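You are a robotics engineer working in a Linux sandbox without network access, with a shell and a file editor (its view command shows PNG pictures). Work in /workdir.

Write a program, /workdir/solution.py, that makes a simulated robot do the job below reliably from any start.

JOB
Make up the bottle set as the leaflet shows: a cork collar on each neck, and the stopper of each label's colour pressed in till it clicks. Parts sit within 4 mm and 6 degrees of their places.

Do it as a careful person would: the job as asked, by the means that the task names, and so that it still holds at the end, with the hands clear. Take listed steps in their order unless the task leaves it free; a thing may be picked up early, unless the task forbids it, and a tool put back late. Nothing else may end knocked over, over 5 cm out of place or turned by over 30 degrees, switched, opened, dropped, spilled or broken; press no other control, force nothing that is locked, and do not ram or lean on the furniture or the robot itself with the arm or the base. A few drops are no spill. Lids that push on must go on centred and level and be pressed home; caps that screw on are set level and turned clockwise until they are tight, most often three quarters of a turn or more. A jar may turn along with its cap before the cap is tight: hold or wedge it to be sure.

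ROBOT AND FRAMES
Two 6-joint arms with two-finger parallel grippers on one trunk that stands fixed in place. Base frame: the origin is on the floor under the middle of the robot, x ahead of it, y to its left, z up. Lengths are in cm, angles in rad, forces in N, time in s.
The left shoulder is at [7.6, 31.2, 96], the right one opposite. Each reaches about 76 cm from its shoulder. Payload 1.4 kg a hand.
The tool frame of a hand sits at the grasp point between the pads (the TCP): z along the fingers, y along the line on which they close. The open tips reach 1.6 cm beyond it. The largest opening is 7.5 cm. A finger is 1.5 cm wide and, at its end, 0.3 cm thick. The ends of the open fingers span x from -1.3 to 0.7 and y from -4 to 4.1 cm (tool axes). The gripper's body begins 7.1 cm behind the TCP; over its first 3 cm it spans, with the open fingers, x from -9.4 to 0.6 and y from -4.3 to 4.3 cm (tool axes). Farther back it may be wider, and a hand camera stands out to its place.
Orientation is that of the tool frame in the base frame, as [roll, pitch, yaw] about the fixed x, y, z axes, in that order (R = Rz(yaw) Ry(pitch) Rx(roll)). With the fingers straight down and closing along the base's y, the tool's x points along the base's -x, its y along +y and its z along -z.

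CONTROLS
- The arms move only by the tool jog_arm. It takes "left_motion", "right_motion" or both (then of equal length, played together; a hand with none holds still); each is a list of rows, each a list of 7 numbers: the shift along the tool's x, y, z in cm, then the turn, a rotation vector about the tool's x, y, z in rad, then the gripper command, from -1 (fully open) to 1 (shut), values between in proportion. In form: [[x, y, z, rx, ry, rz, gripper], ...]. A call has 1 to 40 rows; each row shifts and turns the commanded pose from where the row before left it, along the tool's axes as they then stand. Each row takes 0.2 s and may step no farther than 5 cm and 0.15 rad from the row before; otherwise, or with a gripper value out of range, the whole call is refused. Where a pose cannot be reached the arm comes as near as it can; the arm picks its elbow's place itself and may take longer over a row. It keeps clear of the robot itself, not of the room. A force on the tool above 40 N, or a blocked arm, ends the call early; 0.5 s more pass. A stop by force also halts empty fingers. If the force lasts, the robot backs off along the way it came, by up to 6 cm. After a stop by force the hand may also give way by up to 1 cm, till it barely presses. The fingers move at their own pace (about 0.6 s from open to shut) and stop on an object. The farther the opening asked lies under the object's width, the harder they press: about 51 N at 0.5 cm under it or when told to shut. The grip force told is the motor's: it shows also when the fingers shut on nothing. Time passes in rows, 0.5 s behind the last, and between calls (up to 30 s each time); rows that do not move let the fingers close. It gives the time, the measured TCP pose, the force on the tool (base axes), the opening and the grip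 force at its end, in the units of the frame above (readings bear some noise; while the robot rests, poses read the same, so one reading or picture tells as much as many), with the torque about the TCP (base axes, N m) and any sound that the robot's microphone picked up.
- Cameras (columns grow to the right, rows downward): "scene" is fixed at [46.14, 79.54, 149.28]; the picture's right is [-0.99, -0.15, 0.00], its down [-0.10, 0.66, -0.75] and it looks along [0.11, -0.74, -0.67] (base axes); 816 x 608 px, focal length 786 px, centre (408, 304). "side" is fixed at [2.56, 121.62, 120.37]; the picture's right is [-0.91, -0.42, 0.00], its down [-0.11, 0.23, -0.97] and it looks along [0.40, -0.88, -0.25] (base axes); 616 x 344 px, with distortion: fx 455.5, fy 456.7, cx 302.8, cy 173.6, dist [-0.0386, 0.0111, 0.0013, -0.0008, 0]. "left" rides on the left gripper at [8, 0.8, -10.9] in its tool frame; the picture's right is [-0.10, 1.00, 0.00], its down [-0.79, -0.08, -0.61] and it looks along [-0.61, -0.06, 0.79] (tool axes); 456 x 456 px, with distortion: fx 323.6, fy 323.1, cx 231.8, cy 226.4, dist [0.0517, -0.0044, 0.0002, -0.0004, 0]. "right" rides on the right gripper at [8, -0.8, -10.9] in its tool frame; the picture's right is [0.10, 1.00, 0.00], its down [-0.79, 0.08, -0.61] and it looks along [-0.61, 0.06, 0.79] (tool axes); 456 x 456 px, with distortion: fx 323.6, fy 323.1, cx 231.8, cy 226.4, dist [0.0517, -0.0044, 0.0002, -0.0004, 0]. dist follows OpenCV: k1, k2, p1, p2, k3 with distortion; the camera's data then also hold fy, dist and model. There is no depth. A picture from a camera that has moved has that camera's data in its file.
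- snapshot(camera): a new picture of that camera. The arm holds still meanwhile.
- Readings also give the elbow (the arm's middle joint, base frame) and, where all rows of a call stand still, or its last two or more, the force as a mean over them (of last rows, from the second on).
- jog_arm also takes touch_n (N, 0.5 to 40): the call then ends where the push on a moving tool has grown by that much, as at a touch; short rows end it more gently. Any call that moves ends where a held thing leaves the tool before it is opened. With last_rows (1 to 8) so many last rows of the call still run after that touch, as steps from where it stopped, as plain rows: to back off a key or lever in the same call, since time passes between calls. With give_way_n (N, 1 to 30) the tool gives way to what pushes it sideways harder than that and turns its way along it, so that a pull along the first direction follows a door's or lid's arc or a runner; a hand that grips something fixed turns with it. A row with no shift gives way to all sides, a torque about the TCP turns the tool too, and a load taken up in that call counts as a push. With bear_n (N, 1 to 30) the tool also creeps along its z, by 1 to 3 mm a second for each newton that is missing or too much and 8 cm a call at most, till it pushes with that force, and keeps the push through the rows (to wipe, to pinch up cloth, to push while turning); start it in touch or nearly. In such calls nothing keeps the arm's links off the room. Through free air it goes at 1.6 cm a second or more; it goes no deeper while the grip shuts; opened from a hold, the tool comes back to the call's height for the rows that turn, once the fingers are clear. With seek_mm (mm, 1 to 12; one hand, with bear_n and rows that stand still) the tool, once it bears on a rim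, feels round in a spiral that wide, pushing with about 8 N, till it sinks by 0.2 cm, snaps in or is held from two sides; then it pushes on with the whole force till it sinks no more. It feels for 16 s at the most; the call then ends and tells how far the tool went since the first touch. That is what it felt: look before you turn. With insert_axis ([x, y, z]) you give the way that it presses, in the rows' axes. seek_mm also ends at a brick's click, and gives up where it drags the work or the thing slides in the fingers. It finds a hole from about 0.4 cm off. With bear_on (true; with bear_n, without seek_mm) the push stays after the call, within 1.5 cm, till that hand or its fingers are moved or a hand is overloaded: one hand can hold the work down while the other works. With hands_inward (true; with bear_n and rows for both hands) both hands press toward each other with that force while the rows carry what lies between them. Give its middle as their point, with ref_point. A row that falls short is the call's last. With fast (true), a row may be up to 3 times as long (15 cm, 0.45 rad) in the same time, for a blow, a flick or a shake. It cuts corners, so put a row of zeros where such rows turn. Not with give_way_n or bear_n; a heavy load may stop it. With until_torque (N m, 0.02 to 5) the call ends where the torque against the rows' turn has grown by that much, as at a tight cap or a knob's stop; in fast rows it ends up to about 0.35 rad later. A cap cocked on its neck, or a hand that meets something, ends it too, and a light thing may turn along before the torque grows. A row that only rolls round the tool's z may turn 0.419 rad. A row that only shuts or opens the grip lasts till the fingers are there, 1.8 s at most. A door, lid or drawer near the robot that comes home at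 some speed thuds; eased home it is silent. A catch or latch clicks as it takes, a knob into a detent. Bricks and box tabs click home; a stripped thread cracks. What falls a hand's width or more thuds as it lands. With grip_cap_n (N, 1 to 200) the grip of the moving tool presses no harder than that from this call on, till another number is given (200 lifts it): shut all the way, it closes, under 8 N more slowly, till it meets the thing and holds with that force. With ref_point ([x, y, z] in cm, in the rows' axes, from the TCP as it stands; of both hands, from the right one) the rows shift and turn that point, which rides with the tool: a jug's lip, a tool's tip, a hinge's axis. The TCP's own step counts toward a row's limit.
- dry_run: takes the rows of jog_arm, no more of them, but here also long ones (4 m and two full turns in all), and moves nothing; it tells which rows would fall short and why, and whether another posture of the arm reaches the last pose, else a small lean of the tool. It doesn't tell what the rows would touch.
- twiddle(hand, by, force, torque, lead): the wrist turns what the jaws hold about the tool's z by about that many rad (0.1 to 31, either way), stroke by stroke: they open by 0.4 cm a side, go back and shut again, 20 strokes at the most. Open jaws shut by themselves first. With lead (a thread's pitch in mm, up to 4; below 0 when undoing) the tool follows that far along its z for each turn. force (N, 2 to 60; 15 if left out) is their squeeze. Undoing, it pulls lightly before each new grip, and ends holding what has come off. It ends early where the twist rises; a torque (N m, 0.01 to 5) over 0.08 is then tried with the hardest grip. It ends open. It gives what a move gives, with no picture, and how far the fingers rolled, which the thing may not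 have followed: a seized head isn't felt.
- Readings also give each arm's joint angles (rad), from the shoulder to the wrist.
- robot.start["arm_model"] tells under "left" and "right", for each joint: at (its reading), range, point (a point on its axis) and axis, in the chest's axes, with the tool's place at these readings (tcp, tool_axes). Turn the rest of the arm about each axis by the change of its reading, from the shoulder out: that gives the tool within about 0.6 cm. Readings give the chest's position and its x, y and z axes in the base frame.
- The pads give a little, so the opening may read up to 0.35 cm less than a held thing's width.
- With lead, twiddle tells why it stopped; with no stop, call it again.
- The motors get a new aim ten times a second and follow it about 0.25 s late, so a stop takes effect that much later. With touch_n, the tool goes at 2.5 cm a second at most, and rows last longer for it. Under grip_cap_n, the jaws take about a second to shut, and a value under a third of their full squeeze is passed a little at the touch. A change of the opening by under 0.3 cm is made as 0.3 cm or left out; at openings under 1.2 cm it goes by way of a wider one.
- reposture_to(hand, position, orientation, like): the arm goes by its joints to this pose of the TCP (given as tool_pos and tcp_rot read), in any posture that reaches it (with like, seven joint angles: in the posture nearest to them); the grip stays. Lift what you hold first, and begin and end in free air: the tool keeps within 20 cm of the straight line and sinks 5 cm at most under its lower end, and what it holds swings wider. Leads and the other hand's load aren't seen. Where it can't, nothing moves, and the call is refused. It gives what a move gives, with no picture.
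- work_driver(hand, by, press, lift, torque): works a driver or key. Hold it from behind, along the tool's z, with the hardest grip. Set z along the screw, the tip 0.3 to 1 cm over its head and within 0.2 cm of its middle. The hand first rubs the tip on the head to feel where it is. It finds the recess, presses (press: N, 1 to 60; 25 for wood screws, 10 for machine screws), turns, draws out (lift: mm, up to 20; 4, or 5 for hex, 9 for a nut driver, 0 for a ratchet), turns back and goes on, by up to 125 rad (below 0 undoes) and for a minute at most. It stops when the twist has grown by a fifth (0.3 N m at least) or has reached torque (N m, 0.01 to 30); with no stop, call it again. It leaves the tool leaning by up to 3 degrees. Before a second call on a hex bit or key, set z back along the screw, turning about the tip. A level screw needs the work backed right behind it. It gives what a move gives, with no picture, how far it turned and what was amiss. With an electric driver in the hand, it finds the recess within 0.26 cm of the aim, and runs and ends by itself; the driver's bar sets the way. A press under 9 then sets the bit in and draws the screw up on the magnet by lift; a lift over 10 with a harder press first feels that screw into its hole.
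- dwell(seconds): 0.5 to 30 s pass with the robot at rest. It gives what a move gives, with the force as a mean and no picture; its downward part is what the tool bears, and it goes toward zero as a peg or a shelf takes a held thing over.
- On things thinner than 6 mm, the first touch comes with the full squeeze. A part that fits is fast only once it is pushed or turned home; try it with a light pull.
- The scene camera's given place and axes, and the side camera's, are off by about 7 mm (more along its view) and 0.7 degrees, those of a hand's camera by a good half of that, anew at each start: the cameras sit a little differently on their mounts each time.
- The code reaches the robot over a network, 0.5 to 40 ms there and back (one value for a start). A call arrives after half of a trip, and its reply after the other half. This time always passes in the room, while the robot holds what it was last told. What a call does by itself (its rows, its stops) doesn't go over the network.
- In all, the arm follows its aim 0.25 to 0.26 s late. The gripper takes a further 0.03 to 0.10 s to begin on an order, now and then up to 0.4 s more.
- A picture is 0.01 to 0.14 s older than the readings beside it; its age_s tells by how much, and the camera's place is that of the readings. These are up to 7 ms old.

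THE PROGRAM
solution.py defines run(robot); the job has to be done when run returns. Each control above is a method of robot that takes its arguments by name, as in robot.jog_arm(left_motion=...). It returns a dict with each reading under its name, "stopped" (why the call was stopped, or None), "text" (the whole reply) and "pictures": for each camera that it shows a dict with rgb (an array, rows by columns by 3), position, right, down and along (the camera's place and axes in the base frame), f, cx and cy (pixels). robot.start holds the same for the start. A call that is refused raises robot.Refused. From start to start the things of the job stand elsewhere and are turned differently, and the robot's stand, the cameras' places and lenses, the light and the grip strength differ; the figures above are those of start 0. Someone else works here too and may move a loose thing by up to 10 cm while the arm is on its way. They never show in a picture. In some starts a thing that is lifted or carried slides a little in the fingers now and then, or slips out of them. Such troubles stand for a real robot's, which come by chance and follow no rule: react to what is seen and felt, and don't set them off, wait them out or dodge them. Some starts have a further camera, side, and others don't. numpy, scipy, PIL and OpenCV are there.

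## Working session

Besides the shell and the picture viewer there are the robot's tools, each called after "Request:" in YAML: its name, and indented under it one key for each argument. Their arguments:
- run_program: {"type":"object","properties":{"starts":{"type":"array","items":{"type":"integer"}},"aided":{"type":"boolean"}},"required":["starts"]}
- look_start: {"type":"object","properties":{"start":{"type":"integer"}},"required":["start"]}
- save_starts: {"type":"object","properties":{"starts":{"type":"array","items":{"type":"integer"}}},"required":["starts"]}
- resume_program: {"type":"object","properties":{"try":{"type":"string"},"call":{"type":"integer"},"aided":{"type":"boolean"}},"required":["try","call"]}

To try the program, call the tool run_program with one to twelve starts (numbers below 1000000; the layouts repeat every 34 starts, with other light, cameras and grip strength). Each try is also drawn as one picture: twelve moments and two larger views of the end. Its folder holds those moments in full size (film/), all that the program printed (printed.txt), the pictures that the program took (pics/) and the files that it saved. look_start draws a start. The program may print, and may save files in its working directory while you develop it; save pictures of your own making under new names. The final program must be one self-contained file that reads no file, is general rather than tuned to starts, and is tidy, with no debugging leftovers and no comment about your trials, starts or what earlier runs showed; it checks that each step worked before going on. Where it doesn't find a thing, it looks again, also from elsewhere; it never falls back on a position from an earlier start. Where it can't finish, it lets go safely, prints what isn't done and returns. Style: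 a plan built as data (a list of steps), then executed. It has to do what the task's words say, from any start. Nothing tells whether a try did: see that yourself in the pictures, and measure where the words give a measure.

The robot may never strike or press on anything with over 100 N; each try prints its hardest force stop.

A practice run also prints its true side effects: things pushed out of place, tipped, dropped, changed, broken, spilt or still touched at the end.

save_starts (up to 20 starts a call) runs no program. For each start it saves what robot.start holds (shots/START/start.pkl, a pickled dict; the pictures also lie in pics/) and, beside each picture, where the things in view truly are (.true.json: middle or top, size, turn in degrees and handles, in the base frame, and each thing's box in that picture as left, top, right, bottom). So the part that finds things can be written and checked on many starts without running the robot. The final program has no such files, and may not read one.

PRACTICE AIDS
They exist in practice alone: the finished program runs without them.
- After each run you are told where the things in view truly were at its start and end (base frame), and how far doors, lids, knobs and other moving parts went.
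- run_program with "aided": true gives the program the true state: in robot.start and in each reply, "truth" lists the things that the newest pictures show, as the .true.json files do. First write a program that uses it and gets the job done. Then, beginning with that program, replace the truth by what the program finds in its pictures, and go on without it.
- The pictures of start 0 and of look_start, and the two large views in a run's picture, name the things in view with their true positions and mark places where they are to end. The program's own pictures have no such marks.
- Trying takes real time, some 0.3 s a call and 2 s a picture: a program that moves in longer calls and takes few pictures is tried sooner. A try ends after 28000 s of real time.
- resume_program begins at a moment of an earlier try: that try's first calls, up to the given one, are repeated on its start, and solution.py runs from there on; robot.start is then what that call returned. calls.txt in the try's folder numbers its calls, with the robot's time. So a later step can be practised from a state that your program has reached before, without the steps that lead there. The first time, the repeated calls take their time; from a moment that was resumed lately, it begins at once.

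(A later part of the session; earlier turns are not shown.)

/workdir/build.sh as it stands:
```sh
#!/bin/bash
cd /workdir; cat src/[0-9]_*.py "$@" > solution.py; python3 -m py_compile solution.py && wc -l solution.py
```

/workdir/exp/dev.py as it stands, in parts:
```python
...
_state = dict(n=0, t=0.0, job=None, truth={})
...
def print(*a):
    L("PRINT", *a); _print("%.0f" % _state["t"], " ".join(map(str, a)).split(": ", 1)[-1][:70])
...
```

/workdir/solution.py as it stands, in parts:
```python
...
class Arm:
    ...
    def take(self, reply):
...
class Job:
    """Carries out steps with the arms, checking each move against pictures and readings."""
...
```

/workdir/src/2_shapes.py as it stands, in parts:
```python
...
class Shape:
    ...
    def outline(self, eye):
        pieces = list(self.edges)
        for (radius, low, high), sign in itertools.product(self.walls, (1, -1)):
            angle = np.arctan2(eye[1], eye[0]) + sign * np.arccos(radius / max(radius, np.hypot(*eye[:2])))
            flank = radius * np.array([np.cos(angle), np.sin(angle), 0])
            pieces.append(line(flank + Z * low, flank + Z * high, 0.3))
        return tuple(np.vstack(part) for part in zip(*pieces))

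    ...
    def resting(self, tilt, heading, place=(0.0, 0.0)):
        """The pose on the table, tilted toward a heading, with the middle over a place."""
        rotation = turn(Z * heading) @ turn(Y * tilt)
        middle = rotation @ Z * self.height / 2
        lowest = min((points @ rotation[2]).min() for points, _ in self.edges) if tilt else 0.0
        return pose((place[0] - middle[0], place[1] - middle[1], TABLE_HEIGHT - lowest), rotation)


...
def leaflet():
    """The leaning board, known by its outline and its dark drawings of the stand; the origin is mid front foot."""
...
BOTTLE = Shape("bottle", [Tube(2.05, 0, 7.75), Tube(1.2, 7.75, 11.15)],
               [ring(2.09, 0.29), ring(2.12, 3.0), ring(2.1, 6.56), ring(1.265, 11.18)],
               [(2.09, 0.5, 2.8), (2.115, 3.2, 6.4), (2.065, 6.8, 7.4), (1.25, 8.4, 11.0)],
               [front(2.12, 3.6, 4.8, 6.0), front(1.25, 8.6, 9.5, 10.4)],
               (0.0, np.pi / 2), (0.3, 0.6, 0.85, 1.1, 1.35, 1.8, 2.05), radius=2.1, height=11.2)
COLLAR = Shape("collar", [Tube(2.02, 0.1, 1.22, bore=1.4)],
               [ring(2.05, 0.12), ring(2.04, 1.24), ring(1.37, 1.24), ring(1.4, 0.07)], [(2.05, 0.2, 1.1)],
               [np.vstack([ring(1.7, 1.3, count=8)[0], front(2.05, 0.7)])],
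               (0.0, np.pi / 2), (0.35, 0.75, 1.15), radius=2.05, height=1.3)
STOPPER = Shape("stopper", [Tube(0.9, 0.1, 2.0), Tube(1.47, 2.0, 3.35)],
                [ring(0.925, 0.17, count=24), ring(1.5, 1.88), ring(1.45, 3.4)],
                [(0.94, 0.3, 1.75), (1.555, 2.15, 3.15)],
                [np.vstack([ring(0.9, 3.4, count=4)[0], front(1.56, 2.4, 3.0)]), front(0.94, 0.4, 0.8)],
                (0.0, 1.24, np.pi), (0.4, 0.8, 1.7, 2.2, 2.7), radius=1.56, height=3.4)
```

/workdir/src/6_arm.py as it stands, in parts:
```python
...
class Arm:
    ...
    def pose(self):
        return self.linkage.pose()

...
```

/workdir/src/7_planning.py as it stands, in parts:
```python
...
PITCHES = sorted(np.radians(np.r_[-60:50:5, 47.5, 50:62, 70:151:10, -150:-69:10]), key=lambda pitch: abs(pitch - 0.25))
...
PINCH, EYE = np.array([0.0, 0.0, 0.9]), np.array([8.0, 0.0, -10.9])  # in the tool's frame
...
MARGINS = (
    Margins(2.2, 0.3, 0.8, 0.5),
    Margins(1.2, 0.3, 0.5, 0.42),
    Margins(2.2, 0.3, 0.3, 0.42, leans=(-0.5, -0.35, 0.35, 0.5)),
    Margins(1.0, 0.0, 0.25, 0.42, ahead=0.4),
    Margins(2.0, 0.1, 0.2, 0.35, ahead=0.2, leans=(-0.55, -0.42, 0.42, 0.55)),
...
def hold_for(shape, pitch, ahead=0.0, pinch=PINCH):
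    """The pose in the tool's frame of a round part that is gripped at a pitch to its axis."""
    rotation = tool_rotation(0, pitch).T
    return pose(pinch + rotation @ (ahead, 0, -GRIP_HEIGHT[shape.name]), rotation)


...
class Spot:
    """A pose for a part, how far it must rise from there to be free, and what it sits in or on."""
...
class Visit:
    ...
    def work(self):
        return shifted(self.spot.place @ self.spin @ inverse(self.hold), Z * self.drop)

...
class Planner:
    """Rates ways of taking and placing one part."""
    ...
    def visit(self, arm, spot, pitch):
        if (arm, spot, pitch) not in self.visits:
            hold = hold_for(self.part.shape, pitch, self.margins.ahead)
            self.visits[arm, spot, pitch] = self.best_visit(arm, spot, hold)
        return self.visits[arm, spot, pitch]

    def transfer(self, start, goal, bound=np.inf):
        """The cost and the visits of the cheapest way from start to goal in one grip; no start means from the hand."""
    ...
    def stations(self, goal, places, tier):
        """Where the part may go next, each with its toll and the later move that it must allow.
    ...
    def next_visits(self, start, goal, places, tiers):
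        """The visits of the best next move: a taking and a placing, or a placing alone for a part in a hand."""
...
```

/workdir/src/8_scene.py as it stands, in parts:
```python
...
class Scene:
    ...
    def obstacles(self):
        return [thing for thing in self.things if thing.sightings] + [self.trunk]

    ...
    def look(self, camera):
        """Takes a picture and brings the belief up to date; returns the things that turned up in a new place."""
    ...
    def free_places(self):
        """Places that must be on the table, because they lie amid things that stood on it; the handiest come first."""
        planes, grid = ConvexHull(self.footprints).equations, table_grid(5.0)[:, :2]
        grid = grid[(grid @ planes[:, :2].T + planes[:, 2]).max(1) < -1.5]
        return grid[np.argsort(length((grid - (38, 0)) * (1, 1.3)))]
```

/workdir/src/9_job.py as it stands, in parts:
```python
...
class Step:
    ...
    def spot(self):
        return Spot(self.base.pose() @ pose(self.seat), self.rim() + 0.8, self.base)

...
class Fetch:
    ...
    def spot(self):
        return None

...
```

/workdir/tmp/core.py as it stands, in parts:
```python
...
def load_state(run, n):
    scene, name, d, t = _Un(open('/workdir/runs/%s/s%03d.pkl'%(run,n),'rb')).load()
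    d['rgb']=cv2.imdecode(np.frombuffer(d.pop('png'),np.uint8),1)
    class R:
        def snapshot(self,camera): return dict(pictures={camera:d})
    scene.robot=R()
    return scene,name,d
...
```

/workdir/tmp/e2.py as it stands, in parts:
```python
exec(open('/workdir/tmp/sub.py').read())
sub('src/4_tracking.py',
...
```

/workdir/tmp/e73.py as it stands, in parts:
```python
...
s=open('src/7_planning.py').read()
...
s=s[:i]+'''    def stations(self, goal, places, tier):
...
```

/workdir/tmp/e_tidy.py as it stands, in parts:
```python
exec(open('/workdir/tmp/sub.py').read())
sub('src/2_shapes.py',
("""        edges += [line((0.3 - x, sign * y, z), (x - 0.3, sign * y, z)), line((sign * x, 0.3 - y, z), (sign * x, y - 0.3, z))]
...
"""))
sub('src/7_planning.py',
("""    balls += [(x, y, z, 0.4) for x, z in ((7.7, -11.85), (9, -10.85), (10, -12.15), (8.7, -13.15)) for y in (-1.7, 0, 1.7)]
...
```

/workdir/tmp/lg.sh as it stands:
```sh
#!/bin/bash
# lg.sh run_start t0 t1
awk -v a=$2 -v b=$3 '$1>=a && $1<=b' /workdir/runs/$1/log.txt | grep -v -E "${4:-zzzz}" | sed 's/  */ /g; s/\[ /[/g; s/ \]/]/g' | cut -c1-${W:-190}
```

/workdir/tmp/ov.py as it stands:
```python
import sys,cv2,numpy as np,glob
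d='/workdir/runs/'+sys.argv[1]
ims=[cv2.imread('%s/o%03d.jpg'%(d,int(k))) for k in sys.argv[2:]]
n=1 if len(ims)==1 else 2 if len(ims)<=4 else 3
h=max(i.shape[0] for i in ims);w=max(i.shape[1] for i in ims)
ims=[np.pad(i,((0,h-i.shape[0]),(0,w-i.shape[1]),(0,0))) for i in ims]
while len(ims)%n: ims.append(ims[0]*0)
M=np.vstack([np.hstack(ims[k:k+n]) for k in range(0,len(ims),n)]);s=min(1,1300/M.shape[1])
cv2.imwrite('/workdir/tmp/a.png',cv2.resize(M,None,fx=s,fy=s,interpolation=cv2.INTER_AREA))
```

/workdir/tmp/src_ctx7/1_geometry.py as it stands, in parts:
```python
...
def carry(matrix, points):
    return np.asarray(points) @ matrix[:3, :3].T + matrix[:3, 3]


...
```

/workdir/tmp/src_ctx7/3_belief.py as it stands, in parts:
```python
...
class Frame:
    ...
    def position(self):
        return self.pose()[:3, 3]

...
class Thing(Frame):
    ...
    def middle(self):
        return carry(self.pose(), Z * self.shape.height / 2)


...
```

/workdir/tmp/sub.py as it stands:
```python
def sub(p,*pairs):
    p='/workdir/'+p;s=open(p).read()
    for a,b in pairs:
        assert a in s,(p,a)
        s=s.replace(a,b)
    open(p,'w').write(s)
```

Request:
run_program:
  starts: [80,81,82,83,86,87,88,89,90,92]
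  aided: true

```text
start 80: the program ran to its end; ended at 876 s after 569 calls; force stops 0; side effects: none; picture: runs/025_start80/film.png
truly, at the start (base frame, cm): bottle stand middle [42.2, 12.0, 75.5], turned -11.0 degrees; green trial bottle middle [52.9, 28.1, 79.6], turned 78.0 degrees; cork neck collar middle [54.0, -29.1, 74.6], turned 11.0 degrees; brown trial bottle middle [29.2, 30.8, 79.6], turned 27.0 degrees; cork neck collar middle [30.1, -7.9, 74.6], turned 128.0 degrees; blue trial bottle middle [40.0, 50.6, 79.6], turned -120.0 degrees; cork neck collar middle [38.6, -41.4, 74.6], turned -124.0 degrees; clear trial bottle middle [59.4, 36.8, 79.6], turned 46.0 degrees; cork neck collar middle [44.9, -8.1, 74.6], turned -78.0 degrees; red trial stopper middle [33.9, -34.1, 75.7], turned 38.0 degrees; black trial stopper middle [47.1, -1.1, 75.7], turned 110.0 degrees; white trial stopper middle [54.2, -21.6, 75.7], turned 117.0 degrees; yellow trial stopper middle [42.7, -13.7, 75.4], turned 175.0 degrees; stopper holder middle [35.2, -19.3, 75.2], turned -85.0 degrees; leaflet middle [72.7, -6.0, 87.3], turned -92.0 degrees
truly, at the end (base frame, cm): bottle stand middle [42.2, 12.0, 75.5], turned -11.0 degrees; green trial bottle middle [30.9, 14.1, 80.4], turned 47.0 degrees; cork neck collar middle [46.0, 11.3, 83.2], turned 61.0 degrees; brown trial bottle middle [38.4, 12.7, 80.4], turned -18.0 degrees; cork neck collar middle [31.0, 14.2, 83.2], turned 157.0 degrees; blue trial bottle middle [45.9, 11.3, 80.4], turned -171.0 degrees; cork neck collar middle [53.4, 9.8, 83.2], turned -58.0 degrees; clear trial bottle middle [53.5, 9.8, 80.4], turned 12.0 degrees; cork neck collar middle [38.3, 12.6, 83.2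], turned -18.0 degrees; red trial stopper middle [30.9, 14.1, 85.8], turned 127.0 degrees; black trial stopper middle [38.4, 12.7, 85.8], turned 120.0 degrees; white trial stopper middle [45.9, 11.3, 85.8], turned 156.0 degrees; yellow trial stopper middle [53.5, 9.8, 85.8], turned 101.0 degrees; stopper holder middle [35.2, -19.3, 75.2], turned -85.0 degrees
127 the blue bottle slipped from the left hand
180 the brown bottle slipped from the left hand
440 the cork collar slipped from the left hand
580 the yellow stopper slipped from the right hand
748 the black stopper slipped from the left hand
end t=876 looks=114 cpu=184

start 81: the program ran to its end; ended at 781 s after 566 calls; force stops 0; side effects: none; picture: runs/025_start81/film.png
truly, at the start (base frame, cm): bottle stand middle [46.8, 1.9, 75.5], turned 2.0 degrees; green trial bottle middle [40.1, 39.4, 79.6], turned 102.0 degrees; cork neck collar middle [38.9, -27.6, 74.6], turned 175.0 degrees; brown trial bottle middle [38.5, 21.1, 79.6], turned -111.0 degrees; cork neck collar middle [31.6, -11.7, 74.6], turned -176.0 degrees; blue trial bottle middle [49.4, 25.3, 79.6], turned -70.0 degrees; cork neck collar middle [54.1, -40.5, 74.6], turned -22.0 degrees; clear trial bottle middle [47.5, 33.2, 79.6], turned -118.0 degrees; cork neck collar middle [63.6, -22.2, 74.6], turned -180.0 degrees; red trial stopper middle [30.3, -6.2, 75.7], turned -86.0 degrees; black trial stopper middle [43.8, -33.7, 75.7], turned -164.0 degrees; white trial stopper middle [41.5, -45.0, 75.7], turned 101.0 degrees; yellow trial stopper middle [54.9, -11.0, 75.7], turned -161.0 degrees; stopper holder middle [45.0, -18.5, 75.2], turned -90.0 degrees
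truly, at the end (base frame, cm): bottle stand middle [46.8, 1.9, 75.5], turned 2.0 degrees; green trial bottle middle [35.4, 1.5, 80.4], turned 35.0 degrees; cork neck collar middle [43.0, 1.7, 83.2], turned -153.0 degrees; brown trial bottle middle [43.0, 1.6, 80.4], turned -122.0 degrees; cork neck collar middle [58.3, 2.4, 83.2], turned -153.0 degrees; blue trial bottle middle [50.6, 2.0, 80.4], turned -90.0 degrees; cork neck collar middle [35.4, 1.4, 83.2], turned 40.0 degrees; clear trial bottle middle [58.3, 2.4, 80.4], turned -139.0 degrees; cork neck collar middle [50.6, 2.1, 83.2], turned -158.0 degrees; red trial stopper middle [35.4, 1.5, 85.8], turned -54.0 degrees; black trial stopper middle [43.0, 1.6, 85.8], turned -111.0 degrees; white trial stopper middle [50.6, 2.0, 85.8], turned 164.0 degrees; yellow trial stopper middle [58.3, 2.4, 85.8], turned -148.0 degrees; stopper holder middle [45.0, -18.5, 75.2], turned -90.0 degrees
81 the clear bottle slipped from the left hand
168 the brown bottle slipped from the left hand
232 the green bottle slipped from the left hand
401 the cork collar slipped from the right hand
502 the cork collar slipped from the right hand
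671 the black stopper slipped from the right hand
end t=780 looks=116 cpu=128

start 82: the program ran to its end; ended at 758 s after 547 calls; force stops 0; side effects: none; picture: runs/025_start82/film.png
truly, at the start (base frame, cm): bottle stand middle [39.9, 9.4, 75.5], turned 107.0 degrees; green trial bottle middle [24.8, 26.9, 79.6], turned -171.0 degrees; cork neck collar middle [56.7, 2.3, 74.6], turned 18.0 degrees; brown trial bottle middle [34.7, 48.9, 79.6], turned -174.0 degrees; cork neck collar middle [43.1, -36.6, 74.6], turned 139.0 degrees; blue trial bottle middle [55.4, 19.2, 79.6], turned 150.0 degrees; cork neck collar middle [27.3, -4.3, 74.6], turned -61.0 degrees; clear trial bottle middle [37.4, 42.0, 79.6], turned 136.0 degrees; cork neck collar middle [69.0, -14.4, 74.6], turned 78.0 degrees; red trial stopper middle [36.5, -35.4, 75.7], turned 82.0 degrees; black trial stopper middle [63.9, -24.4, 75.7], turned 50.0 degrees; white trial stopper middle [40.8, -23.0, 75.7], turned 0.0 degrees; yellow trial stopper middle [27.3, 4.0, 75.7], turned -55.0 degrees; stopper holder middle [40.0, -13.5, 75.2], turned -90.0 degrees
truly, at the end (base frame, cm): bottle stand middle [39.9, 9.4, 75.5], turned 107.0 degrees; green trial bottle middle [43.2, -1.6, 80.4], turned 115.0 degrees; cork neck collar middle [36.6, 20.3, 83.2], turned 39.0 degrees; brown trial bottle middle [41.1, 5.7, 80.4], turned 72.0 degrees; cork neck collar middle [43.2, -1.7, 83.2], turned -174.0 degrees; blue trial bottle middle [38.9, 12.9, 80.4], turned 117.0 degrees; cork neck collar middle [38.9, 12.9, 83.2], turned -12.0 degrees; clear trial bottle middle [36.5, 20.3, 80.4], turned 61.0 degrees; cork neck collar middle [41.1, 5.8, 83.2], turned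 95.0 degrees; red trial stopper middle [43.2, -1.6, 85.8], turned 129.0 degrees; black trial stopper middle [41.1, 5.7, 85.8], turned 96.0 degrees; white trial stopper middle [38.9, 12.9, 85.8], turned 47.0 degrees; yellow trial stopper middle [36.5, 20.3, 85.8], turned 1.0 degrees; stopper holder middle [40.0, -13.5, 75.2], turned -90.0 degrees
143 the blue bottle slipped from the left hand
201 the clear bottle slipped from the left hand
449 the cork collar slipped from the left hand
467 the cork collar is not where it was
576 the black stopper slipped from the right hand
687 the yellow stopper slipped from the left hand
end t=758 looks=111 cpu=124

start 83: the program ran to its end; ended at 1202 s after 766 calls; force stops 0; side effects: none; picture: runs/025_start83/film.png
truly, at the start (base frame, cm): bottle stand middle [43.6, 20.8, 75.5], turned 168.0 degrees; green trial bottle middle [43.7, 44.2, 79.6], turned 13.0 degrees; cork neck collar middle [40.1, -33.4, 74.6], turned -60.0 degrees; brown trial bottle middle [31.3, 38.8, 79.6], turned -36.0 degrees; cork neck collar middle [37.9, -22.3, 74.6], turned 101.0 degrees; blue trial bottle middle [62.8, 35.0, 79.6], turned -141.0 degrees; cork neck collar middle [52.3, -2.4, 74.6], turned 115.0 degrees; clear trial bottle middle [42.8, 53.3, 79.6], turned -82.0 degrees; cork neck collar middle [60.7, -28.0, 74.6], turned 38.0 degrees; red trial stopper middle [33.9, 1.5, 75.7], turned 18.0 degrees; black trial stopper middle [59.8, -35.0, 75.7], turned 113.0 degrees; white trial stopper middle [39.2, -5.2, 75.7], turned -72.0 degrees; yellow trial stopper middle [60.5, -11.4, 75.7], turned -84.0 degrees; stopper holder middle [40.0, -13.5, 75.2], turned -90.0 degrees
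truly, at the end (base frame, cm): bottle stand middle [43.6, 20.8, 75.5], turned 168.0 degrees; green trial bottle middle [54.8, 18.5, 80.4], turned -14.0 degrees; cork neck collar middle [54.8, 18.6, 83.2], turned 60.0 degrees; brown trial bottle middle [47.3, 20.0, 80.4], turned -120.0 degrees; cork neck collar middle [40.0, 21.6, 83.2], turned 163.0 degrees; blue trial bottle middle [40.0, 21.6, 80.4], turned -153.0 degrees; cork neck collar middle [32.5, 23.1, 83.2], turned 134.0 degrees; clear trial bottle middle [32.4, 23.1, 80.4], turned -124.0 degrees; cork neck collar middle [47.4, 20.1, 83.2], turned 95.0 degrees; red trial stopper middle [54.8, 18.5, 85.8], turned 46.0 degrees; black trial stopper middle [47.3, 20.0, 85.8], turned 171.0 degrees; white trial stopper middle [36.2, -3.5, 75.6], turned -127.0 degrees; yellow trial stopper middle [32.4, 23.1, 85.8], turned -35.0 degrees; stopper holder middle [40.0, -13.5, 75.2], turned -90.0 degrees
70 the green bottle slipped from the left hand
139 the brown bottle slipped from the left hand
258 the blue bottle slipped from the left hand
494 the cork collar is not where it was
647 the black stopper slipped from the right hand
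729 the white stopper slipped from the left hand
844 the white stopper is nowhere to be seen
871 the yellow stopper slipped from the right hand
1063 the white stopper is nowhere to be seen
1185 the white stopper is nowhere to be seen
1202 press the white stopper into the blue bottle
end t=1202 looks=158 cpu=319

start 86: the program ran to its end; ended at 743 s after 505 calls; force stops 0; side effects: none; picture: runs/025_start86/film.png
truly, at the start (base frame, cm): bottle stand middle [35.9, 13.7, 75.5], turned -95.0 degrees; green trial bottle middle [28.9, 38.8, 79.6], turned 38.0 degrees; cork neck collar middle [52.6, -25.3, 74.6], turned 111.0 degrees; brown trial bottle middle [48.4, 16.6, 79.6], turned -125.0 degrees; cork neck collar middle [25.2, -4.8, 74.6], turned 177.0 degrees; blue trial bottle middle [36.9, 40.3, 79.6], turned -174.0 degrees; cork neck collar middle [40.1, -22.3, 74.6], turned -83.0 degrees; clear trial bottle middle [21.3, 32.0, 79.6], turned 148.0 degrees; cork neck collar middle [34.3, -29.4, 74.6], turned 70.0 degrees; red trial stopper middle [49.1, -3.6, 75.7], turned -21.0 degrees; black trial stopper middle [26.9, -21.4, 75.7], turned 0.0 degrees; white trial stopper middle [23.1, -40.6, 75.7], turned -168.0 degrees; yellow trial stopper middle [46.2, -20.5, 75.7], turned -13.0 degrees; stopper holder middle [30.0, -13.5, 75.2], turned -90.0 degrees; leaflet middle [64.9, 4.1, 87.3], turned -96.0 degrees
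truly, at the end (base frame, cm): bottle stand middle [35.9, 13.7, 75.5], turned -95.0 degrees; green trial bottle middle [36.9, 25.0, 80.4], turned -18.0 degrees; cork neck collar middle [35.4, 9.9, 83.2], turned 165.0 degrees; brown trial bottle middle [36.2, 17.5, 80.4], turned -111.0 degrees; cork neck collar middle [36.8, 25.1, 83.2], turned -117.0 degrees; blue trial bottle middle [35.5, 9.9, 80.4], turned 163.0 degrees; cork neck collar middle [36.1, 17.4, 83.2], turned -40.0 degrees; clear trial bottle middle [34.8, 2.3, 80.4], turned -158.0 degrees; cork neck collar middle [34.9, 2.3, 83.2], turned 115.0 degrees; red trial stopper middle [36.9, 25.0, 85.8], turned 23.0 degrees; black trial stopper middle [36.2, 17.5, 85.8], turned 55.0 degrees; white trial stopper middle [35.5, 9.9, 85.8], turned 28.0 degrees; yellow trial stopper middle [34.8, 2.3, 85.8], turned 22.0 degrees; stopper holder middle [30.0, -13.5, 75.2], turned -90.0 degrees
78 the clear bottle is not to be seen
100 the clear bottle is not to be seen
251 the green bottle slipped from the left hand
418 the cork collar slipped from the right hand
end t=743 looks=99 cpu=131

start 87: the program ran to its end; ended at 783 s after 525 calls; force stops 0; side effects: none; picture: runs/025_start87/film.png
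truly, at the start (base frame, cm): bottle stand middle [48.9, 5.3, 75.5], turned -89.0 degrees; green trial bottle middle [60.1, 2.3, 79.6], turned -86.0 degrees; cork neck collar middle [47.1, -29.7, 74.6], turned 145.0 degrees; brown trial bottle middle [62.4, 12.2, 79.6], turned 176.0 degrees; cork neck collar middle [30.4, -37.0, 74.6], turned 2.0 degrees; blue trial bottle middle [39.5, 39.9, 79.6], turned -57.0 degrees; cork neck collar middle [41.1, -42.2, 74.6], turned 149.0 degrees; clear trial bottle middle [38.4, 22.9, 79.6], turned 111.0 degrees; cork neck collar middle [67.4, -22.6, 74.6], turned 179.0 degrees; red trial stopper middle [58.9, -5.2, 75.7], turned 73.0 degrees; black trial stopper middle [35.0, 8.9, 75.7], turned 101.0 degrees; white trial stopper middle [31.6, -11.8, 75.7], turned 179.0 degrees; yellow trial stopper middle [37.1, 2.4, 75.7], turned 97.0 degrees; stopper holder middle [45.0, -18.5, 75.2], turned -90.0 degrees
truly, at the end (base frame, cm): bottle stand middle [48.9, 5.4, 75.5], turned -89.0 degrees; green trial bottle middle [48.7, 16.8, 80.4], turned -43.0 degrees; cork neck collar middle [48.9, 9.2, 83.2], turned -174.0 degrees; brown trial bottle middle [48.8, 9.1, 80.4], turned 156.0 degrees; cork neck collar middle [48.9, 1.5, 83.2], turned 102.0 degrees; blue trial bottle middle [48.9, 1.6, 80.4], turned -128.0 degrees; cork neck collar middle [49.0, -6.0, 83.2], turned -171.0 degrees; clear trial bottle middle [49.1, -6.1, 80.4], turned 82.0 degrees; cork neck collar middle [48.7, 16.9, 83.2], turned -139.0 degrees; red trial stopper middle [48.7, 16.8, 85.8], turned 54.0 degrees; black trial stopper middle [48.8, 9.1, 85.8], turned 102.0 degrees; white trial stopper middle [48.9, 1.6, 85.8], turned -151.0 degrees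; yellow trial stopper middle [49.1, -6.1, 85.8], turned 87.0 degrees; stopper holder middle [45.0, -18.5, 75.2], turned -90.0 degrees
98 the clear bottle slipped from the left hand
180 the blue bottle slipped from the left hand
283 the green bottle slipped from the left hand
357 the cork collar slipped from the right hand
712 the red stopper slipped from the right hand
end t=783 looks=105 cpu=169

start 88: the program ran to its end; ended at 808 s after 566 calls; force stops 0; side effects: none; picture: runs/025_start88/film.png
truly, at the start (base frame, cm): bottle stand middle [54.2, 13.4, 75.5], turned 118.0 degrees; green trial bottle middle [31.8, 24.8, 79.6], turned 101.0 degrees; cork neck collar middle [33.9, -22.2, 74.6], turned 158.0 degrees; brown trial bottle middle [63.5, 35.0, 79.6], turned 126.0 degrees; cork neck collar middle [31.9, -30.8, 74.6], turned -173.0 degrees; blue trial bottle middle [39.5, 24.8, 79.6], turned 85.0 degrees; cork neck collar middle [55.5, -17.7, 74.6], turned -21.0 degrees; clear trial bottle middle [57.3, 46.9, 79.6], turned -5.0 degrees; cork neck collar middle [54.1, -30.8, 74.6], turned 25.0 degrees; red trial stopper middle [31.8, 1.6, 75.7], turned 2.0 degrees; black trial stopper middle [41.2, -16.4, 75.7], turned 74.0 degrees; white trial stopper middle [48.9, -19.9, 75.7], turned 137.0 degrees; yellow trial stopper middle [35.6, 12.5, 75.7], turned -73.0 degrees; stopper holder middle [45.0, -8.5, 75.2], turned -90.0 degrees
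truly, at the end (base frame, cm): bottle stand middle [54.3, 13.3, 75.5], turned 118.0 degrees; green trial bottle middle [59.5, 3.3, 80.4], turned 141.0 degrees; cork neck collar middle [52.4, 16.6, 83.2], turned -153.0 degrees; brown trial bottle middle [56.0, 9.9, 80.4], turned 95.0 degrees; cork neck collar middle [59.6, 3.2, 83.2], turned -135.0 degrees; blue trial bottle middle [52.4, 16.7, 80.4], turned 65.0 degrees; cork neck collar middle [48.8, 23.4, 83.2], turned 57.0 degrees; clear trial bottle middle [48.8, 23.4, 80.4], turned -56.0 degrees; cork neck collar middle [56.0, 10.0, 83.2], turned 63.0 degrees; red trial stopper middle [59.5, 3.3, 85.8], turned 41.0 degrees; black trial stopper middle [56.0, 9.9, 85.8], turned -51.0 degrees; white trial stopper middle [52.4, 16.7, 85.8], turned 176.0 degrees; yellow trial stopper middle [48.8, 23.4, 85.8], turned -54.0 degrees
77 the green bottle slipped from the left hand
200 the blue bottle slipped from the left hand
273 the clear bottle slipped from the left hand
407 the cork collar slipped from the right hand
653 the black stopper slipped from the left hand
end t=808 looks=113 cpu=104

start 89: the program ran to its end; ended at 800 s after 561 calls; force stops 0; side effects: none; picture: runs/025_start89/film.png
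truly, at the start (base frame, cm): bottle stand middle [50.6, 10.8, 75.5], turned -177.0 degrees; green trial bottle middle [44.8, 32.7, 79.6], turned -138.0 degrees; cork neck collar middle [40.0, -7.7, 74.6], turned 48.0 degrees; brown trial bottle middle [62.3, 22.5, 79.6], turned -70.0 degrees; cork neck collar middle [53.1, -43.0, 74.6], turned 158.0 degrees; blue trial bottle middle [55.6, -9.0, 79.6], turned 45.0 degrees; cork neck collar middle [64.9, -6.0, 74.6], turned -105.0 degrees; clear trial bottle middle [36.0, 26.9, 79.6], turned -56.0 degrees; cork neck collar middle [50.4, -35.5, 74.6], turned 17.0 degrees; red trial stopper middle [47.5, -16.1, 75.7], turned -94.0 degrees; black trial stopper middle [39.6, -15.2, 75.7], turned 36.0 degrees; white trial stopper middle [37.9, -37.7, 75.7], turned 26.0 degrees; yellow trial stopper middle [55.1, -0.5, 75.7], turned 62.0 degrees; stopper holder middle [50.0, -28.5, 75.2], turned -90.0 degrees
truly, at the end (base frame, cm): bottle stand middle [50.6, 10.8, 75.5], turned -177.0 degrees; green trial bottle middle [62.0, 11.5, 80.4], turned -155.0 degrees; cork neck collar middle [54.6, 10.9, 83.2], turned 81.0 degrees; brown trial bottle middle [54.5, 11.0, 80.4], turned -77.0 degrees; cork neck collar middle [39.3, 10.2, 83.2], turned -129.0 degrees; blue trial bottle middle [46.8, 10.5, 80.4], turned 68.0 degrees; cork neck collar middle [62.0, 11.6, 83.2], turned -104.0 degrees; clear trial bottle middle [39.2, 10.1, 80.4], turned -73.0 degrees; cork neck collar middle [46.9, 10.6, 83.2], turned -1.0 degrees; red trial stopper middle [62.0, 11.5, 85.8], turned -65.0 degrees; black trial stopper middle [54.5, 11.0, 85.8], turned 55.0 degrees; white trial stopper middle [46.8, 10.5, 85.8], turned 79.0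 degrees; yellow trial stopper middle [39.2, 10.1, 85.8], turned 54.0 degrees; stopper holder middle [50.0, -28.5, 75.2], turned -90.0 degrees
96 the brown bottle slipped from the left hand
276 the cork collar is not where it was
458 the cork collar slipped from the right hand
530 the red stopper slipped from the left hand
619 the black stopper slipped from the left hand
652 the right arm stopped: it fell short
end t=800 looks=107 cpu=114

start 90: the program ran to its end; ended at 689 s after 484 calls; force stops 0; side effects: none; picture: runs/025_start90/film.png
truly, at the start (base frame, cm): bottle stand middle [35.7, 9.8, 75.5], turned 18.0 degrees; green trial bottle middle [47.0, 26.3, 79.6], turned -12.0 degrees; cork neck collar middle [47.6, -9.8, 74.6], turned -50.0 degrees; brown trial bottle middle [44.5, 41.9, 79.6], turned 1.0 degrees; cork neck collar middle [39.4, -7.3, 74.6], turned 9.0 degrees; blue trial bottle middle [31.6, 27.5, 79.6], turned -148.0 degrees; cork neck collar middle [40.6, -26.7, 74.6], turned 9.0 degrees; clear trial bottle middle [35.8, 38.3, 79.6], turned 1.0 degrees; cork neck collar middle [28.7, -30.7, 74.6], turned 5.0 degrees; red trial stopper middle [35.1, -37.8, 75.7], turned -127.0 degrees; black trial stopper middle [49.3, -16.3, 75.4], turned -125.0 degrees; white trial stopper middle [28.7, -10.5, 75.7], turned 148.0 degrees; yellow trial stopper middle [47.7, -35.4, 75.7], turned -172.0 degrees; stopper holder middle [35.0, -18.5, 75.2], turned -90.0 degrees; leaflet middle [64.5, 10.5, 87.3], turned -91.0 degrees
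truly, at the end (base frame, cm): bottle stand middle [35.7, 9.8, 75.5], turned 18.0 degrees; green trial bottle middle [24.9, 6.1, 80.4], turned 6.0 degrees; cork neck collar middle [39.3, 11.0, 83.2], turned -22.0 degrees; brown trial bottle middle [32.1, 8.6, 80.4], turned -30.0 degrees; cork neck collar middle [46.5, 13.3, 83.2], turned 37.0 degrees; blue trial bottle middle [39.2, 11.0, 80.4], turned -159.0 degrees; cork neck collar middle [32.2, 8.6, 83.2], turned 66.0 degrees; clear trial bottle middle [46.4, 13.3, 80.4], turned -31.0 degrees; cork neck collar middle [24.8, 6.1, 83.2], turned 124.0 degrees; red trial stopper middle [24.9, 6.1, 85.8], turned -49.0 degrees; black trial stopper middle [32.1, 8.6, 85.8], turned -95.0 degrees; white trial stopper middle [39.2, 11.0, 85.8], turned 176.0 degrees; yellow trial stopper middle [46.4, 13.3, 85.8], turned -113.0 degrees; stopper holder middle [34.9, -18.5, 75.2], turned -90.0 degrees
190 the green bottle slipped from the left hand
254 the cork collar slipped from the left hand
end t=689 looks=100 cpu=113

start 92: the program ran to its end; ended at 658 s after 462 calls; force stops 0; side effects: none; picture: runs/025_start92/film.png
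truly, at the start (base frame, cm): bottle stand middle [43.1, 22.6, 75.5], turned -92.0 degrees; green trial bottle middle [27.8, 26.4, 79.6], turned 50.0 degrees; cork neck collar middle [28.0, -13.6, 74.6], turned 30.0 degrees; brown trial bottle middle [59.3, 16.9, 79.6], turned -82.0 degrees; cork neck collar middle [45.9, -16.7, 74.6], turned 110.0 degrees; blue trial bottle middle [53.8, 23.7, 79.6], turned 154.0 degrees; cork neck collar middle [29.2, 4.5, 74.6], turned 2.0 degrees; clear trial bottle middle [39.1, 44.4, 79.6], turned -132.0 degrees; cork neck collar middle [58.1, 3.1, 74.6], turned -163.0 degrees; red trial stopper middle [38.3, -30.6, 75.7], turned 119.0 degrees; black trial stopper middle [29.5, -21.5, 75.7], turned -171.0 degrees; white trial stopper middle [53.0, -14.4, 75.7], turned -16.0 degrees; yellow trial stopper middle [50.4, 2.9, 75.7], turned 0.0 degrees; stopper holder middle [40.0, -3.5, 75.2], turned -90.0 degrees
truly, at the end (base frame, cm): bottle stand middle [43.1, 22.6, 75.5], turned -92.0 degrees; green trial bottle middle [43.6, 34.0, 80.4], turned 68.0 degrees; cork neck collar middle [43.0, 18.8, 83.2], turned 88.0 degrees; brown trial bottle middle [43.2, 26.4, 80.4], turned -74.0 degrees; cork neck collar middle [42.5, 11.3, 83.2], turned 137.0 degrees; blue trial bottle middle [42.9, 18.9, 80.4], turned 162.0 degrees; cork neck collar middle [43.7, 34.0, 83.2], turned 70.0 degrees; clear trial bottle middle [42.6, 11.2, 80.4], turned 173.0 degrees; cork neck collar middle [43.3, 26.4, 83.2], turned -165.0 degrees; red trial stopper middle [43.6, 34.0, 85.8], turned -164.0 degrees; black trial stopper middle [43.2, 26.4, 85.8], turned -114.0 degrees; white trial stopper middle [42.9, 18.9, 85.8], turned 22.0 degrees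; yellow trial stopper middle [54.2, 7.9, 75.7], turned -86.0 degrees
141 the green bottle slipped from the left hand
331 the cork collar slipped from the left hand
413 the cork collar slipped from the left hand
482 the yellow stopper slipped from the left hand
506 no hand has a way for the yellow stopper
640 no hand has a way for the yellow stopper
646 no hand has a way for the yellow stopper
658 press the yellow stopper into the clear bottle
end t=658 looks=96 cpu=114
```

```bash
cd /workdir; W=170 tmp/lg.sh 025_start83 720 800 'glide|miss|set_op' | cut -c1-150; python3 tmp/ov.py 025_start83 $(W=170 tmp/lg.sh 025_start83 729 790 | grep ' look ' | awk '{print $3}' | head -6)
```

```text
 722.6 look 102 left holder:0.83 whiteS:0.85 
 725.4 INJECT drop white stopper [39.09 -5.62 74.]
 729.1 PRINT press the white stopper into the blue bottle: the white stopper slipped from the left hand
 740.6 look 103 right stand:0.81 holder:0.93 greenB:0.75 brownB:0.65 blackS:0.58 yellowS:0.77 C2:0.57 C3:0.56 
 749.3 look 104 scene stand:0.91 holder:0.96 greenB:0.74 brownB:0.67 blueB:0.79 clearB:0.72 redS:0.72 blackS:0.77 yellowS:0.84 C0:0.79 C1:0.86 C2:0.83
 761.4 look 105 left holder:0.93 C1:0.81 
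 774.9 look 106 right holder:0.85 blueB:0.81 clearB:0.60 C0:0.55 C1:0.71 
 781.9 look 107 right holder:0.95 blueB:0.80 yellowS:0.73 C1:0.71 
 790.7 look 108 right 
 795.4 look 109 right 
```

View /workdir/tmp/a.png

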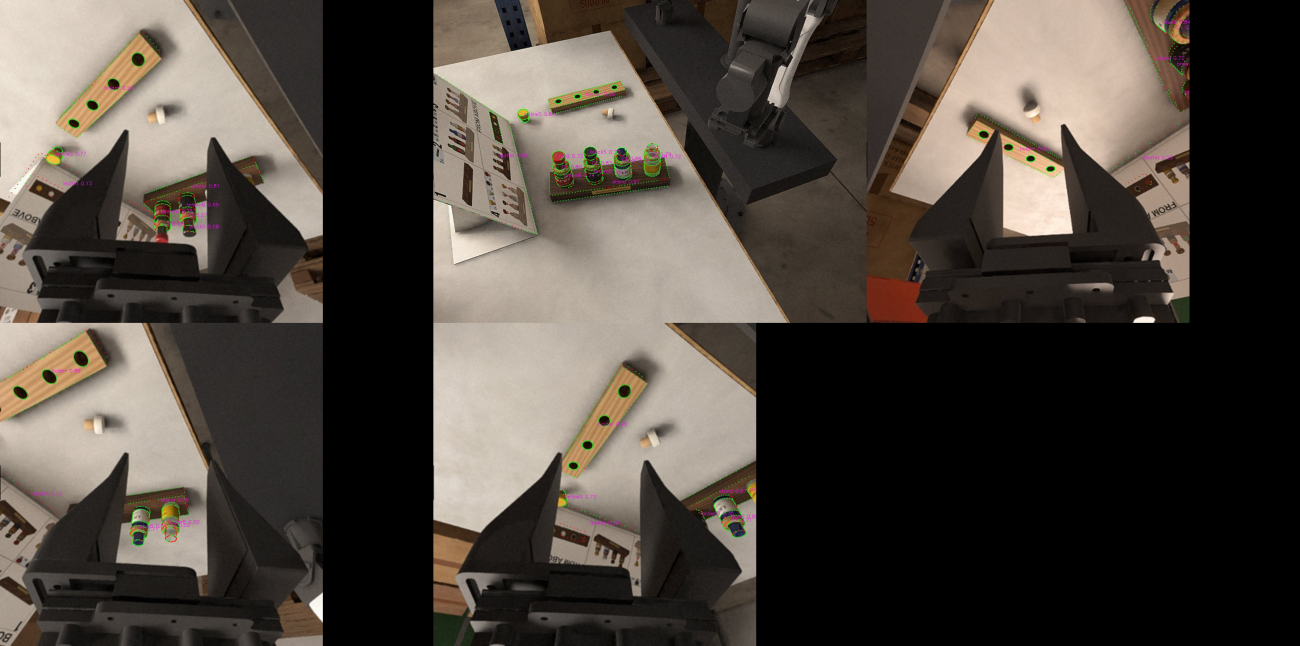

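```bash
cd /workdir; export OMP_NUM_THREADS=1 OPENBLAS_NUM_THREADS=1; cat > tmp/e3.py <<'EOF'
exec(open('/workdir/tmp/sub.py').read())
sub('src/2_shapes.py',
("(0.0, 1.24, np.pi), (0.4, 0.8, 1.7, 2.2, 2.7)","(0.0, 1.24, np.pi / 2, np.pi), (0.4, 0.8, 1.9, 2.3, 2.7)"),
("""        lowest = min((points @ rotation[2]).min() for points, _ in self.edges) if tilt else 0.0
""","""        lowest = (self.outline(Y * 100)[0] @ rotation[2]).min() if tilt else 0.0
"""))
EOF
python3 tmp/e3.py; cd tmp; cat > t36.py <<'EOF'
exec(open('/workdir/tmp/core.py').read())
for sh in (BOTTLE,COLLAR,STOPPER): print(sh.name,[round(float(carry(sh.resting(t,0),Z*sh.height/2)[2]),2) for t in sh.tilts])
_f=find
def find(p,t,*a):
    m,pl=_f(p,t,*a); print('   find',t.name,'%.2f'%m,None if pl is None else (carry(pl,Z*t.shape.height/2),round(np.degrees(np.arccos(pl[2,2])))));return m,pl
for n in map(int,sys.argv[2:]):
    scene,name,d=load_state(sys.argv[1],n); print(n,name,scene.thorough); scene.look(name)
EOF
python3 t36.py 025_start83 103 104 105 106 107; W=170 ./lg.sh 025_start92 470 510 'glide|miss|set_op' | cut -c1-210; python3 ov.py 025_start92 $(W=170 ./lg.sh 025_start92 475 510 | grep ' look ' | awk '{print $3}' | tail -2)
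```

```text
bottle [79.6, 76.12]
collar [74.65, 76.05]
stopper [75.7, 75.37, 75.55, 75.7]
103 right False
   find white stopper 0.44 (array([36.153, -3.742, 75.555]), 90)
104 scene True
   find white stopper 0.60 (array([36.132, -3.897, 75.555]), 90)
105 left True
   find white stopper 0.55 (array([36.14 , -3.774, 75.555]), 90)
106 right True
   find white stopper 0.51 (array([36.161, -3.737, 75.555]), 90)
107 right True
   find white stopper 0.53 (array([36.205, -3.727, 75.555]), 90)
 473.1 look 71 left holder:0.96 clearB:0.43 blackS:0.79 whiteS:0.71 yellowS:0.69 
 475.9 look 72 left holder:0.96 whiteS:0.78 yellowS:0.73 
 478.7 INJECT drop yellow stopper [50.34 3.06 74.]
 482.4 PRINT press the yellow stopper into the clear bottle: the yellow stopper slipped from the left hand
 488.7 look 73 left holder:0.89 brownB:0.75 blueB:0.75 clearB:0.65 whiteS:0.75 C0:0.76 C1:0.74 C3:0.67 
 496.8 look 74 scene stand:0.91 greenB:0.75 brownB:0.78 blueB:0.85 clearB:0.62 C0:0.82 C1:0.78 C2:0.87 C3:0.71 NEW yellowS[54.31 8.16 75.7]tilt180
 506.5 look 75 right stand:0.74 holder:0.91 greenB:0.73 brownB:0.68 blueB:0.72 clearB:0.78 whiteS:0.55 yellowS:0.62 C0:0.80 C1:0.82 C2:0.73 C3:0.84 
 506.5 PRINT press the yellow stopper into the clear bottle: no hand has a way for the yellow stopper
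```

View /workdir/tmp/a.png

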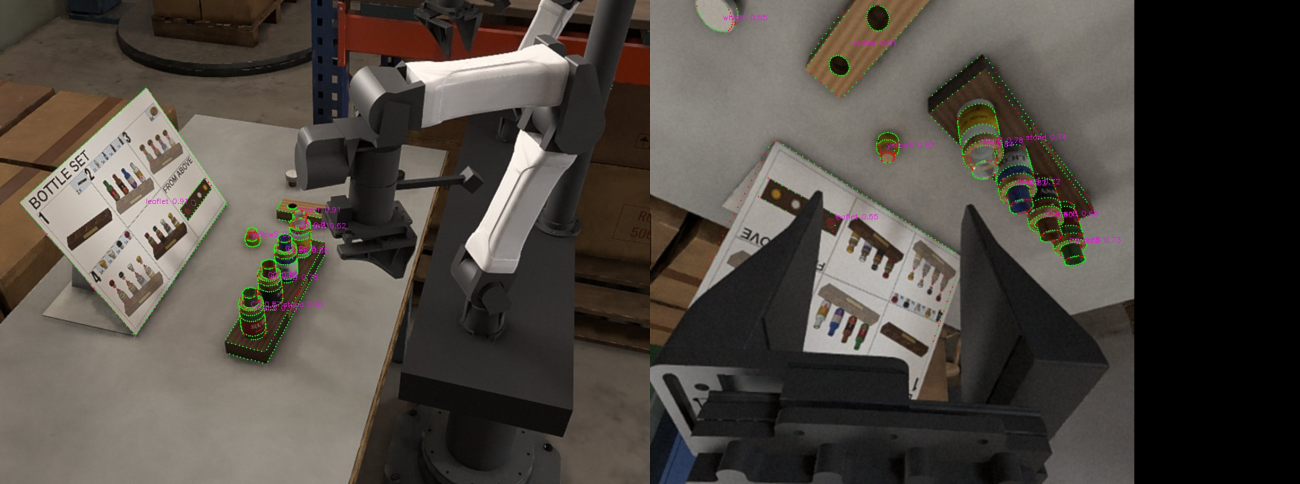

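```bash
cd /workdir/tmp; export OMP_NUM_THREADS=1 OPENBLAS_NUM_THREADS=1; cat > t37.py <<'EOF'
exec(open('/workdir/tmp/core.py').read())
scene,name,d=load_state('025_start92',76); y=scene.stoppers[3]; print(y.middle(),y.pose()[2,2], scene.leaflet.position())
goal=Spot(scene.bottles[3].pose()@pose((0,0,9.3)),2.7,scene.bottles[3])
pl=scene.free_places()
for lv,m in enumerate(MARGINS):
    P=Planner(scene.arms,scene.obstacles(),y,m); start=Spot(y.pose(),leans=m.leans)
    ok=[(a.name[0],round(np.degrees(p)),round(P.visit(a,start,p).cost,1)) for p in PITCHES for a in scene.arms if P.visit(a,start,p)]
    st=P.stations(goal,pl,2)
    print(lv,ok,len(st),[tuple(s[1].place[:2,3].round().tolist()) for s in st[::16]])
    if ok: print('   to',sum(bool(P.transfer(start,s[1])[1]) for s in st),'later',sum(bool(P.transfer(*s[2])[1]) for s in st[::2]))
EOF
time python3 t37.py
```

```text
[54.291  8.136 75.7  ] -1.0 [64.922 17.756 73.893]
0 [] 64 [(30.0, 5.0), (30.0, 10.0), (50.0, 5.0), (50.0, 10.0)]
1 [] 64 [(30.0, 5.0), (30.0, 10.0), (50.0, 5.0), (50.0, 10.0)]
2 [] 64 [(30.0, 5.0), (30.0, 10.0), (50.0, 5.0), (50.0, 10.0)]
3 [] 64 [(30.0, 5.0), (30.0, 10.0), (50.0, 5.0), (50.0, 10.0)]
4 [] 64 [(30.0, 5.0), (30.0, 10.0), (50.0, 5.0), (50.0, 10.0)]
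5 [] 64 [(30.0, 5.0), (30.0, 10.0), (50.0, 5.0), (50.0, 10.0)]
6 [] 64 [(30.0, 5.0), (30.0, 10.0), (50.0, 5.0), (50.0, 10.0)]
7 [] 64 [(30.0, 5.0), (30.0, 10.0), (50.0, 5.0), (50.0, 10.0)]
8 [] 64 [(30.0, 5.0), (30.0, 10.0), (50.0, 5.0), (50.0, 10.0)]
real	0m1.771s
user	0m1.656s
sys	0m0.043s
```

```bash
cd /workdir; export OMP_NUM_THREADS=1 OPENBLAS_NUM_THREADS=1; cat > tmp/e4.py <<'EOF'
exec(open('/workdir/tmp/sub.py').read())
sub('src/7_planning.py',
("""            hold = hold_for(self.part.shape, pitch, self.margins.ahead)
""","""            head_down = abs(pitch) > 2.2
            hold = hold_for(self.part.shape, pitch, self.margins.ahead, PINCH + 0.4 * Z * head_down)
"""))
EOF
python3 tmp/e4.py; cd tmp; cat >> t37.py <<'EOF'
    for v in P.next_visits(start,goal,pl,(0,1,2)): print('   V',v.arm.name,v.spot.place[:3,3],'tilt %.0f'%np.degrees(np.arccos(v.spot.place[2,2])),'hand',v.work()[:3,2],'cost %.1f'%v.cost)
EOF
time python3 t37.py | cut -c1-200
```

```text
[54.291  8.136 75.7  ] -1.0 [64.922 17.756 73.893]
0 [('l', 140, np.float64(0.8)), ('l', 150, np.float64(0.6)), ('l', -130, np.float64(0.7)), ('r', -130, np.float64(0.9)), ('l', -140, np.float64(0.4)), ('r', -140, np.float64(0.3)), ('l', -150, np.floa
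   to 18 later 23
   V left [54.291  8.136 77.4  ] tilt 180 hand [ 0.    -0.643 -0.766] cost 0.8
   V left [32.    11.656 76.192] tilt 103 hand [-0.  -0.6 -0.8] cost 0.4
1 [('l', 140, np.float64(0.8)), ('l', 150, np.float64(0.6)), ('l', -130, np.float64(0.6)), ('r', -130, np.float64(0.7)), ('l', -140, np.float64(0.4)), ('r', -140, np.float64(0.2)), ('l', -150, np.floa
   to 20 later 24
   V left [54.291  8.136 77.4  ] tilt 180 hand [ 0.133 -0.754 -0.643] cost 0.6
   V left [32.     8.344 76.192] tilt 103 hand [ 0.     0.452 -0.892] cost 0.8
2 [] 64 [(30.0, 5.0), (30.0, 10.0), (50.0, 5.0), (50.0, 10.0)]
3 [('l', 140, np.float64(0.7)), ('l', 150, np.float64(0.6)), ('l', -130, np.float64(0.6)), ('r', -130, np.float64(0.5)), ('l', -140, np.float64(0.4)), ('r', -140, np.float64(0.2)), ('l', -150, np.floa
   to 18 later 26
   V left [54.291  8.136 77.4  ] tilt 180 hand [ 0.133 -0.754 -0.643] cost 0.6
   V left [32.     8.344 76.192] tilt 103 hand [ 0.     0.452 -0.892] cost 0.8
4 [] 64 [(30.0, 5.0), (30.0, 10.0), (50.0, 5.0), (50.0, 10.0)]
5 [('l', 140, np.float64(0.7)), ('l', 150, np.float64(0.6)), ('l', -130, np.float64(0.6)), ('r', -130, np.float64(0.4)), ('l', -140, np.float64(0.4)), ('r', -140, np.float64(0.2)), ('l', -150, np.floa
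   to 15 later 25
   V left [54.291  8.136 77.4  ] tilt 180 hand [ 0.133 -0.754 -0.643] cost 0.6
   V left [32.     8.344 76.192] tilt 103 hand [ 0.     0.452 -0.892] cost 0.7
6 [('l', 140, np.float64(0.7)), ('l', 150, np.float64(0.6)), ('l', -130, np.float64(0.6)), ('r', -130, np.float64(0.4)), ('l', -140, np.float64(0.4)), ('r', -140, np.float64(0.2)), ('l', -150, np.floa
   to 12 later 25
   V left [54.291  8.136 77.4  ] tilt 180 hand [ 0.    -0.643 -0.766] cost 0.7
   V left [32.    11.656 76.192] tilt 103 hand [-0.  -0.6 -0.8] cost 0.4
7 [('l', 140, np.float64(0.7)), ('l', 150, np.float64(0.6)), ('l', -130, np.float64(0.6)), ('r', -130, np.float64(0.5)), ('l', -140, np.float64(0.4)), ('r', -140, np.float64(0.2)), ('l', -150, np.floa
   to 20 later 26
   V left [54.291  8.136 77.4  ] tilt 180 hand [ 0.133 -0.754 -0.643] cost 0.6
   V left [32.     8.344 76.192] tilt 103 hand [ 0.     0.452 -0.892] cost 0.8
8 [('l', 140, np.float64(0.8)), ('l', 150, np.float64(0.6)), ('l', -130, np.float64(0.5)), ('r', -130, np.float64(0.2)), ('l', -140, np.float64(0.3)), ('r', -140, np.float64(0.2)), ('l', -150, np.floa
   to 12 later 25
   V left [54.291  8.136 77.4  ] tilt 180 hand [ 0.    -0.643 -0.766] cost 0.8
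   V left [32.    11.656 76.192] tilt 103 hand [-0.  -0.6 -0.8] cost 0.4
real	4m41.329s
user	4m37.433s
sys	0m0.071s
```

```bash
cd /workdir; grep -n -E "50[4-9]\.|51[0-9]\." runs/025_start92/calls.txt | cut -c1-120 | head; head -3 runs/025_start92/calls.txt | cut -c1-150; cat > exp/resume.py <<'EOF'

# ---- practice: go on from a recorded scene
class _Un(_pickle.Unpickler):
    def find_class(self, module, name): return globals()[name] if name in globals() and isinstance(globals()[name], type) and not module.startswith(("numpy", "scipy")) else super().find_class(module, name)
    def persistent_load(self, k): return None if k == "None" else globals()[k]
def _resumed(self, robot):
    scene = _Un(_io.BytesIO(__import__("base64").b64decode(_SCENE))).load()[0]
    scene.robot = robot
    for arm in scene.arms:
        arm.robot, arm.synced = robot, False
        arm.take(robot.dwell(seconds=0.5))
    self.scene, self.arms, self.belief, self.failed, self.barred = scene, scene.arms, scene.belief, [], []
    _state["job"] = self
Job.__init__, Job.survey = _resumed, lambda self: self.scene.look(_CAMERA)
EOF
cat > tmp/mkres.sh <<'EOF'
#!/bin/bash
# mkres.sh run_start look camera : builds solution.py that resumes with the scene as it was before that look
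cd /workdir; printf '\n_CAMERA = "%s"\n_SCENE = "%s"\n' $3 $(base64 -w0 runs/$1/s$(printf %03d $2).pkl) > tmp/scene_blob.py; ./build.sh exp/dev.py tmp/scene_blob.py exp/resume.py
EOF
chmod +x tmp/mkres.sh; tmp/mkres.sh 025_start92 75 right; ls -la solution.py
```

```text
351:351 506.5 s jog_arm
352:352 506.6 s snapshot
353:353 509.4 s jog_arm
354:354 510.6 s jog_arm
355:355 511.2 s dry_run
356:356 511.2 s dry_run
357:357 512.0 s reposture_to
358:358 515.2 s jog_arm
359:359 515.2 s snapshot
360:360 518.4 s jog_arm
1 0.9 s reposture_to
2 3.3 s jog_arm
3 4.1 s reposture_to
2154 solution.py
-rw-r--r-- 1 agent agent 993359 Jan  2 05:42 solution.py
```

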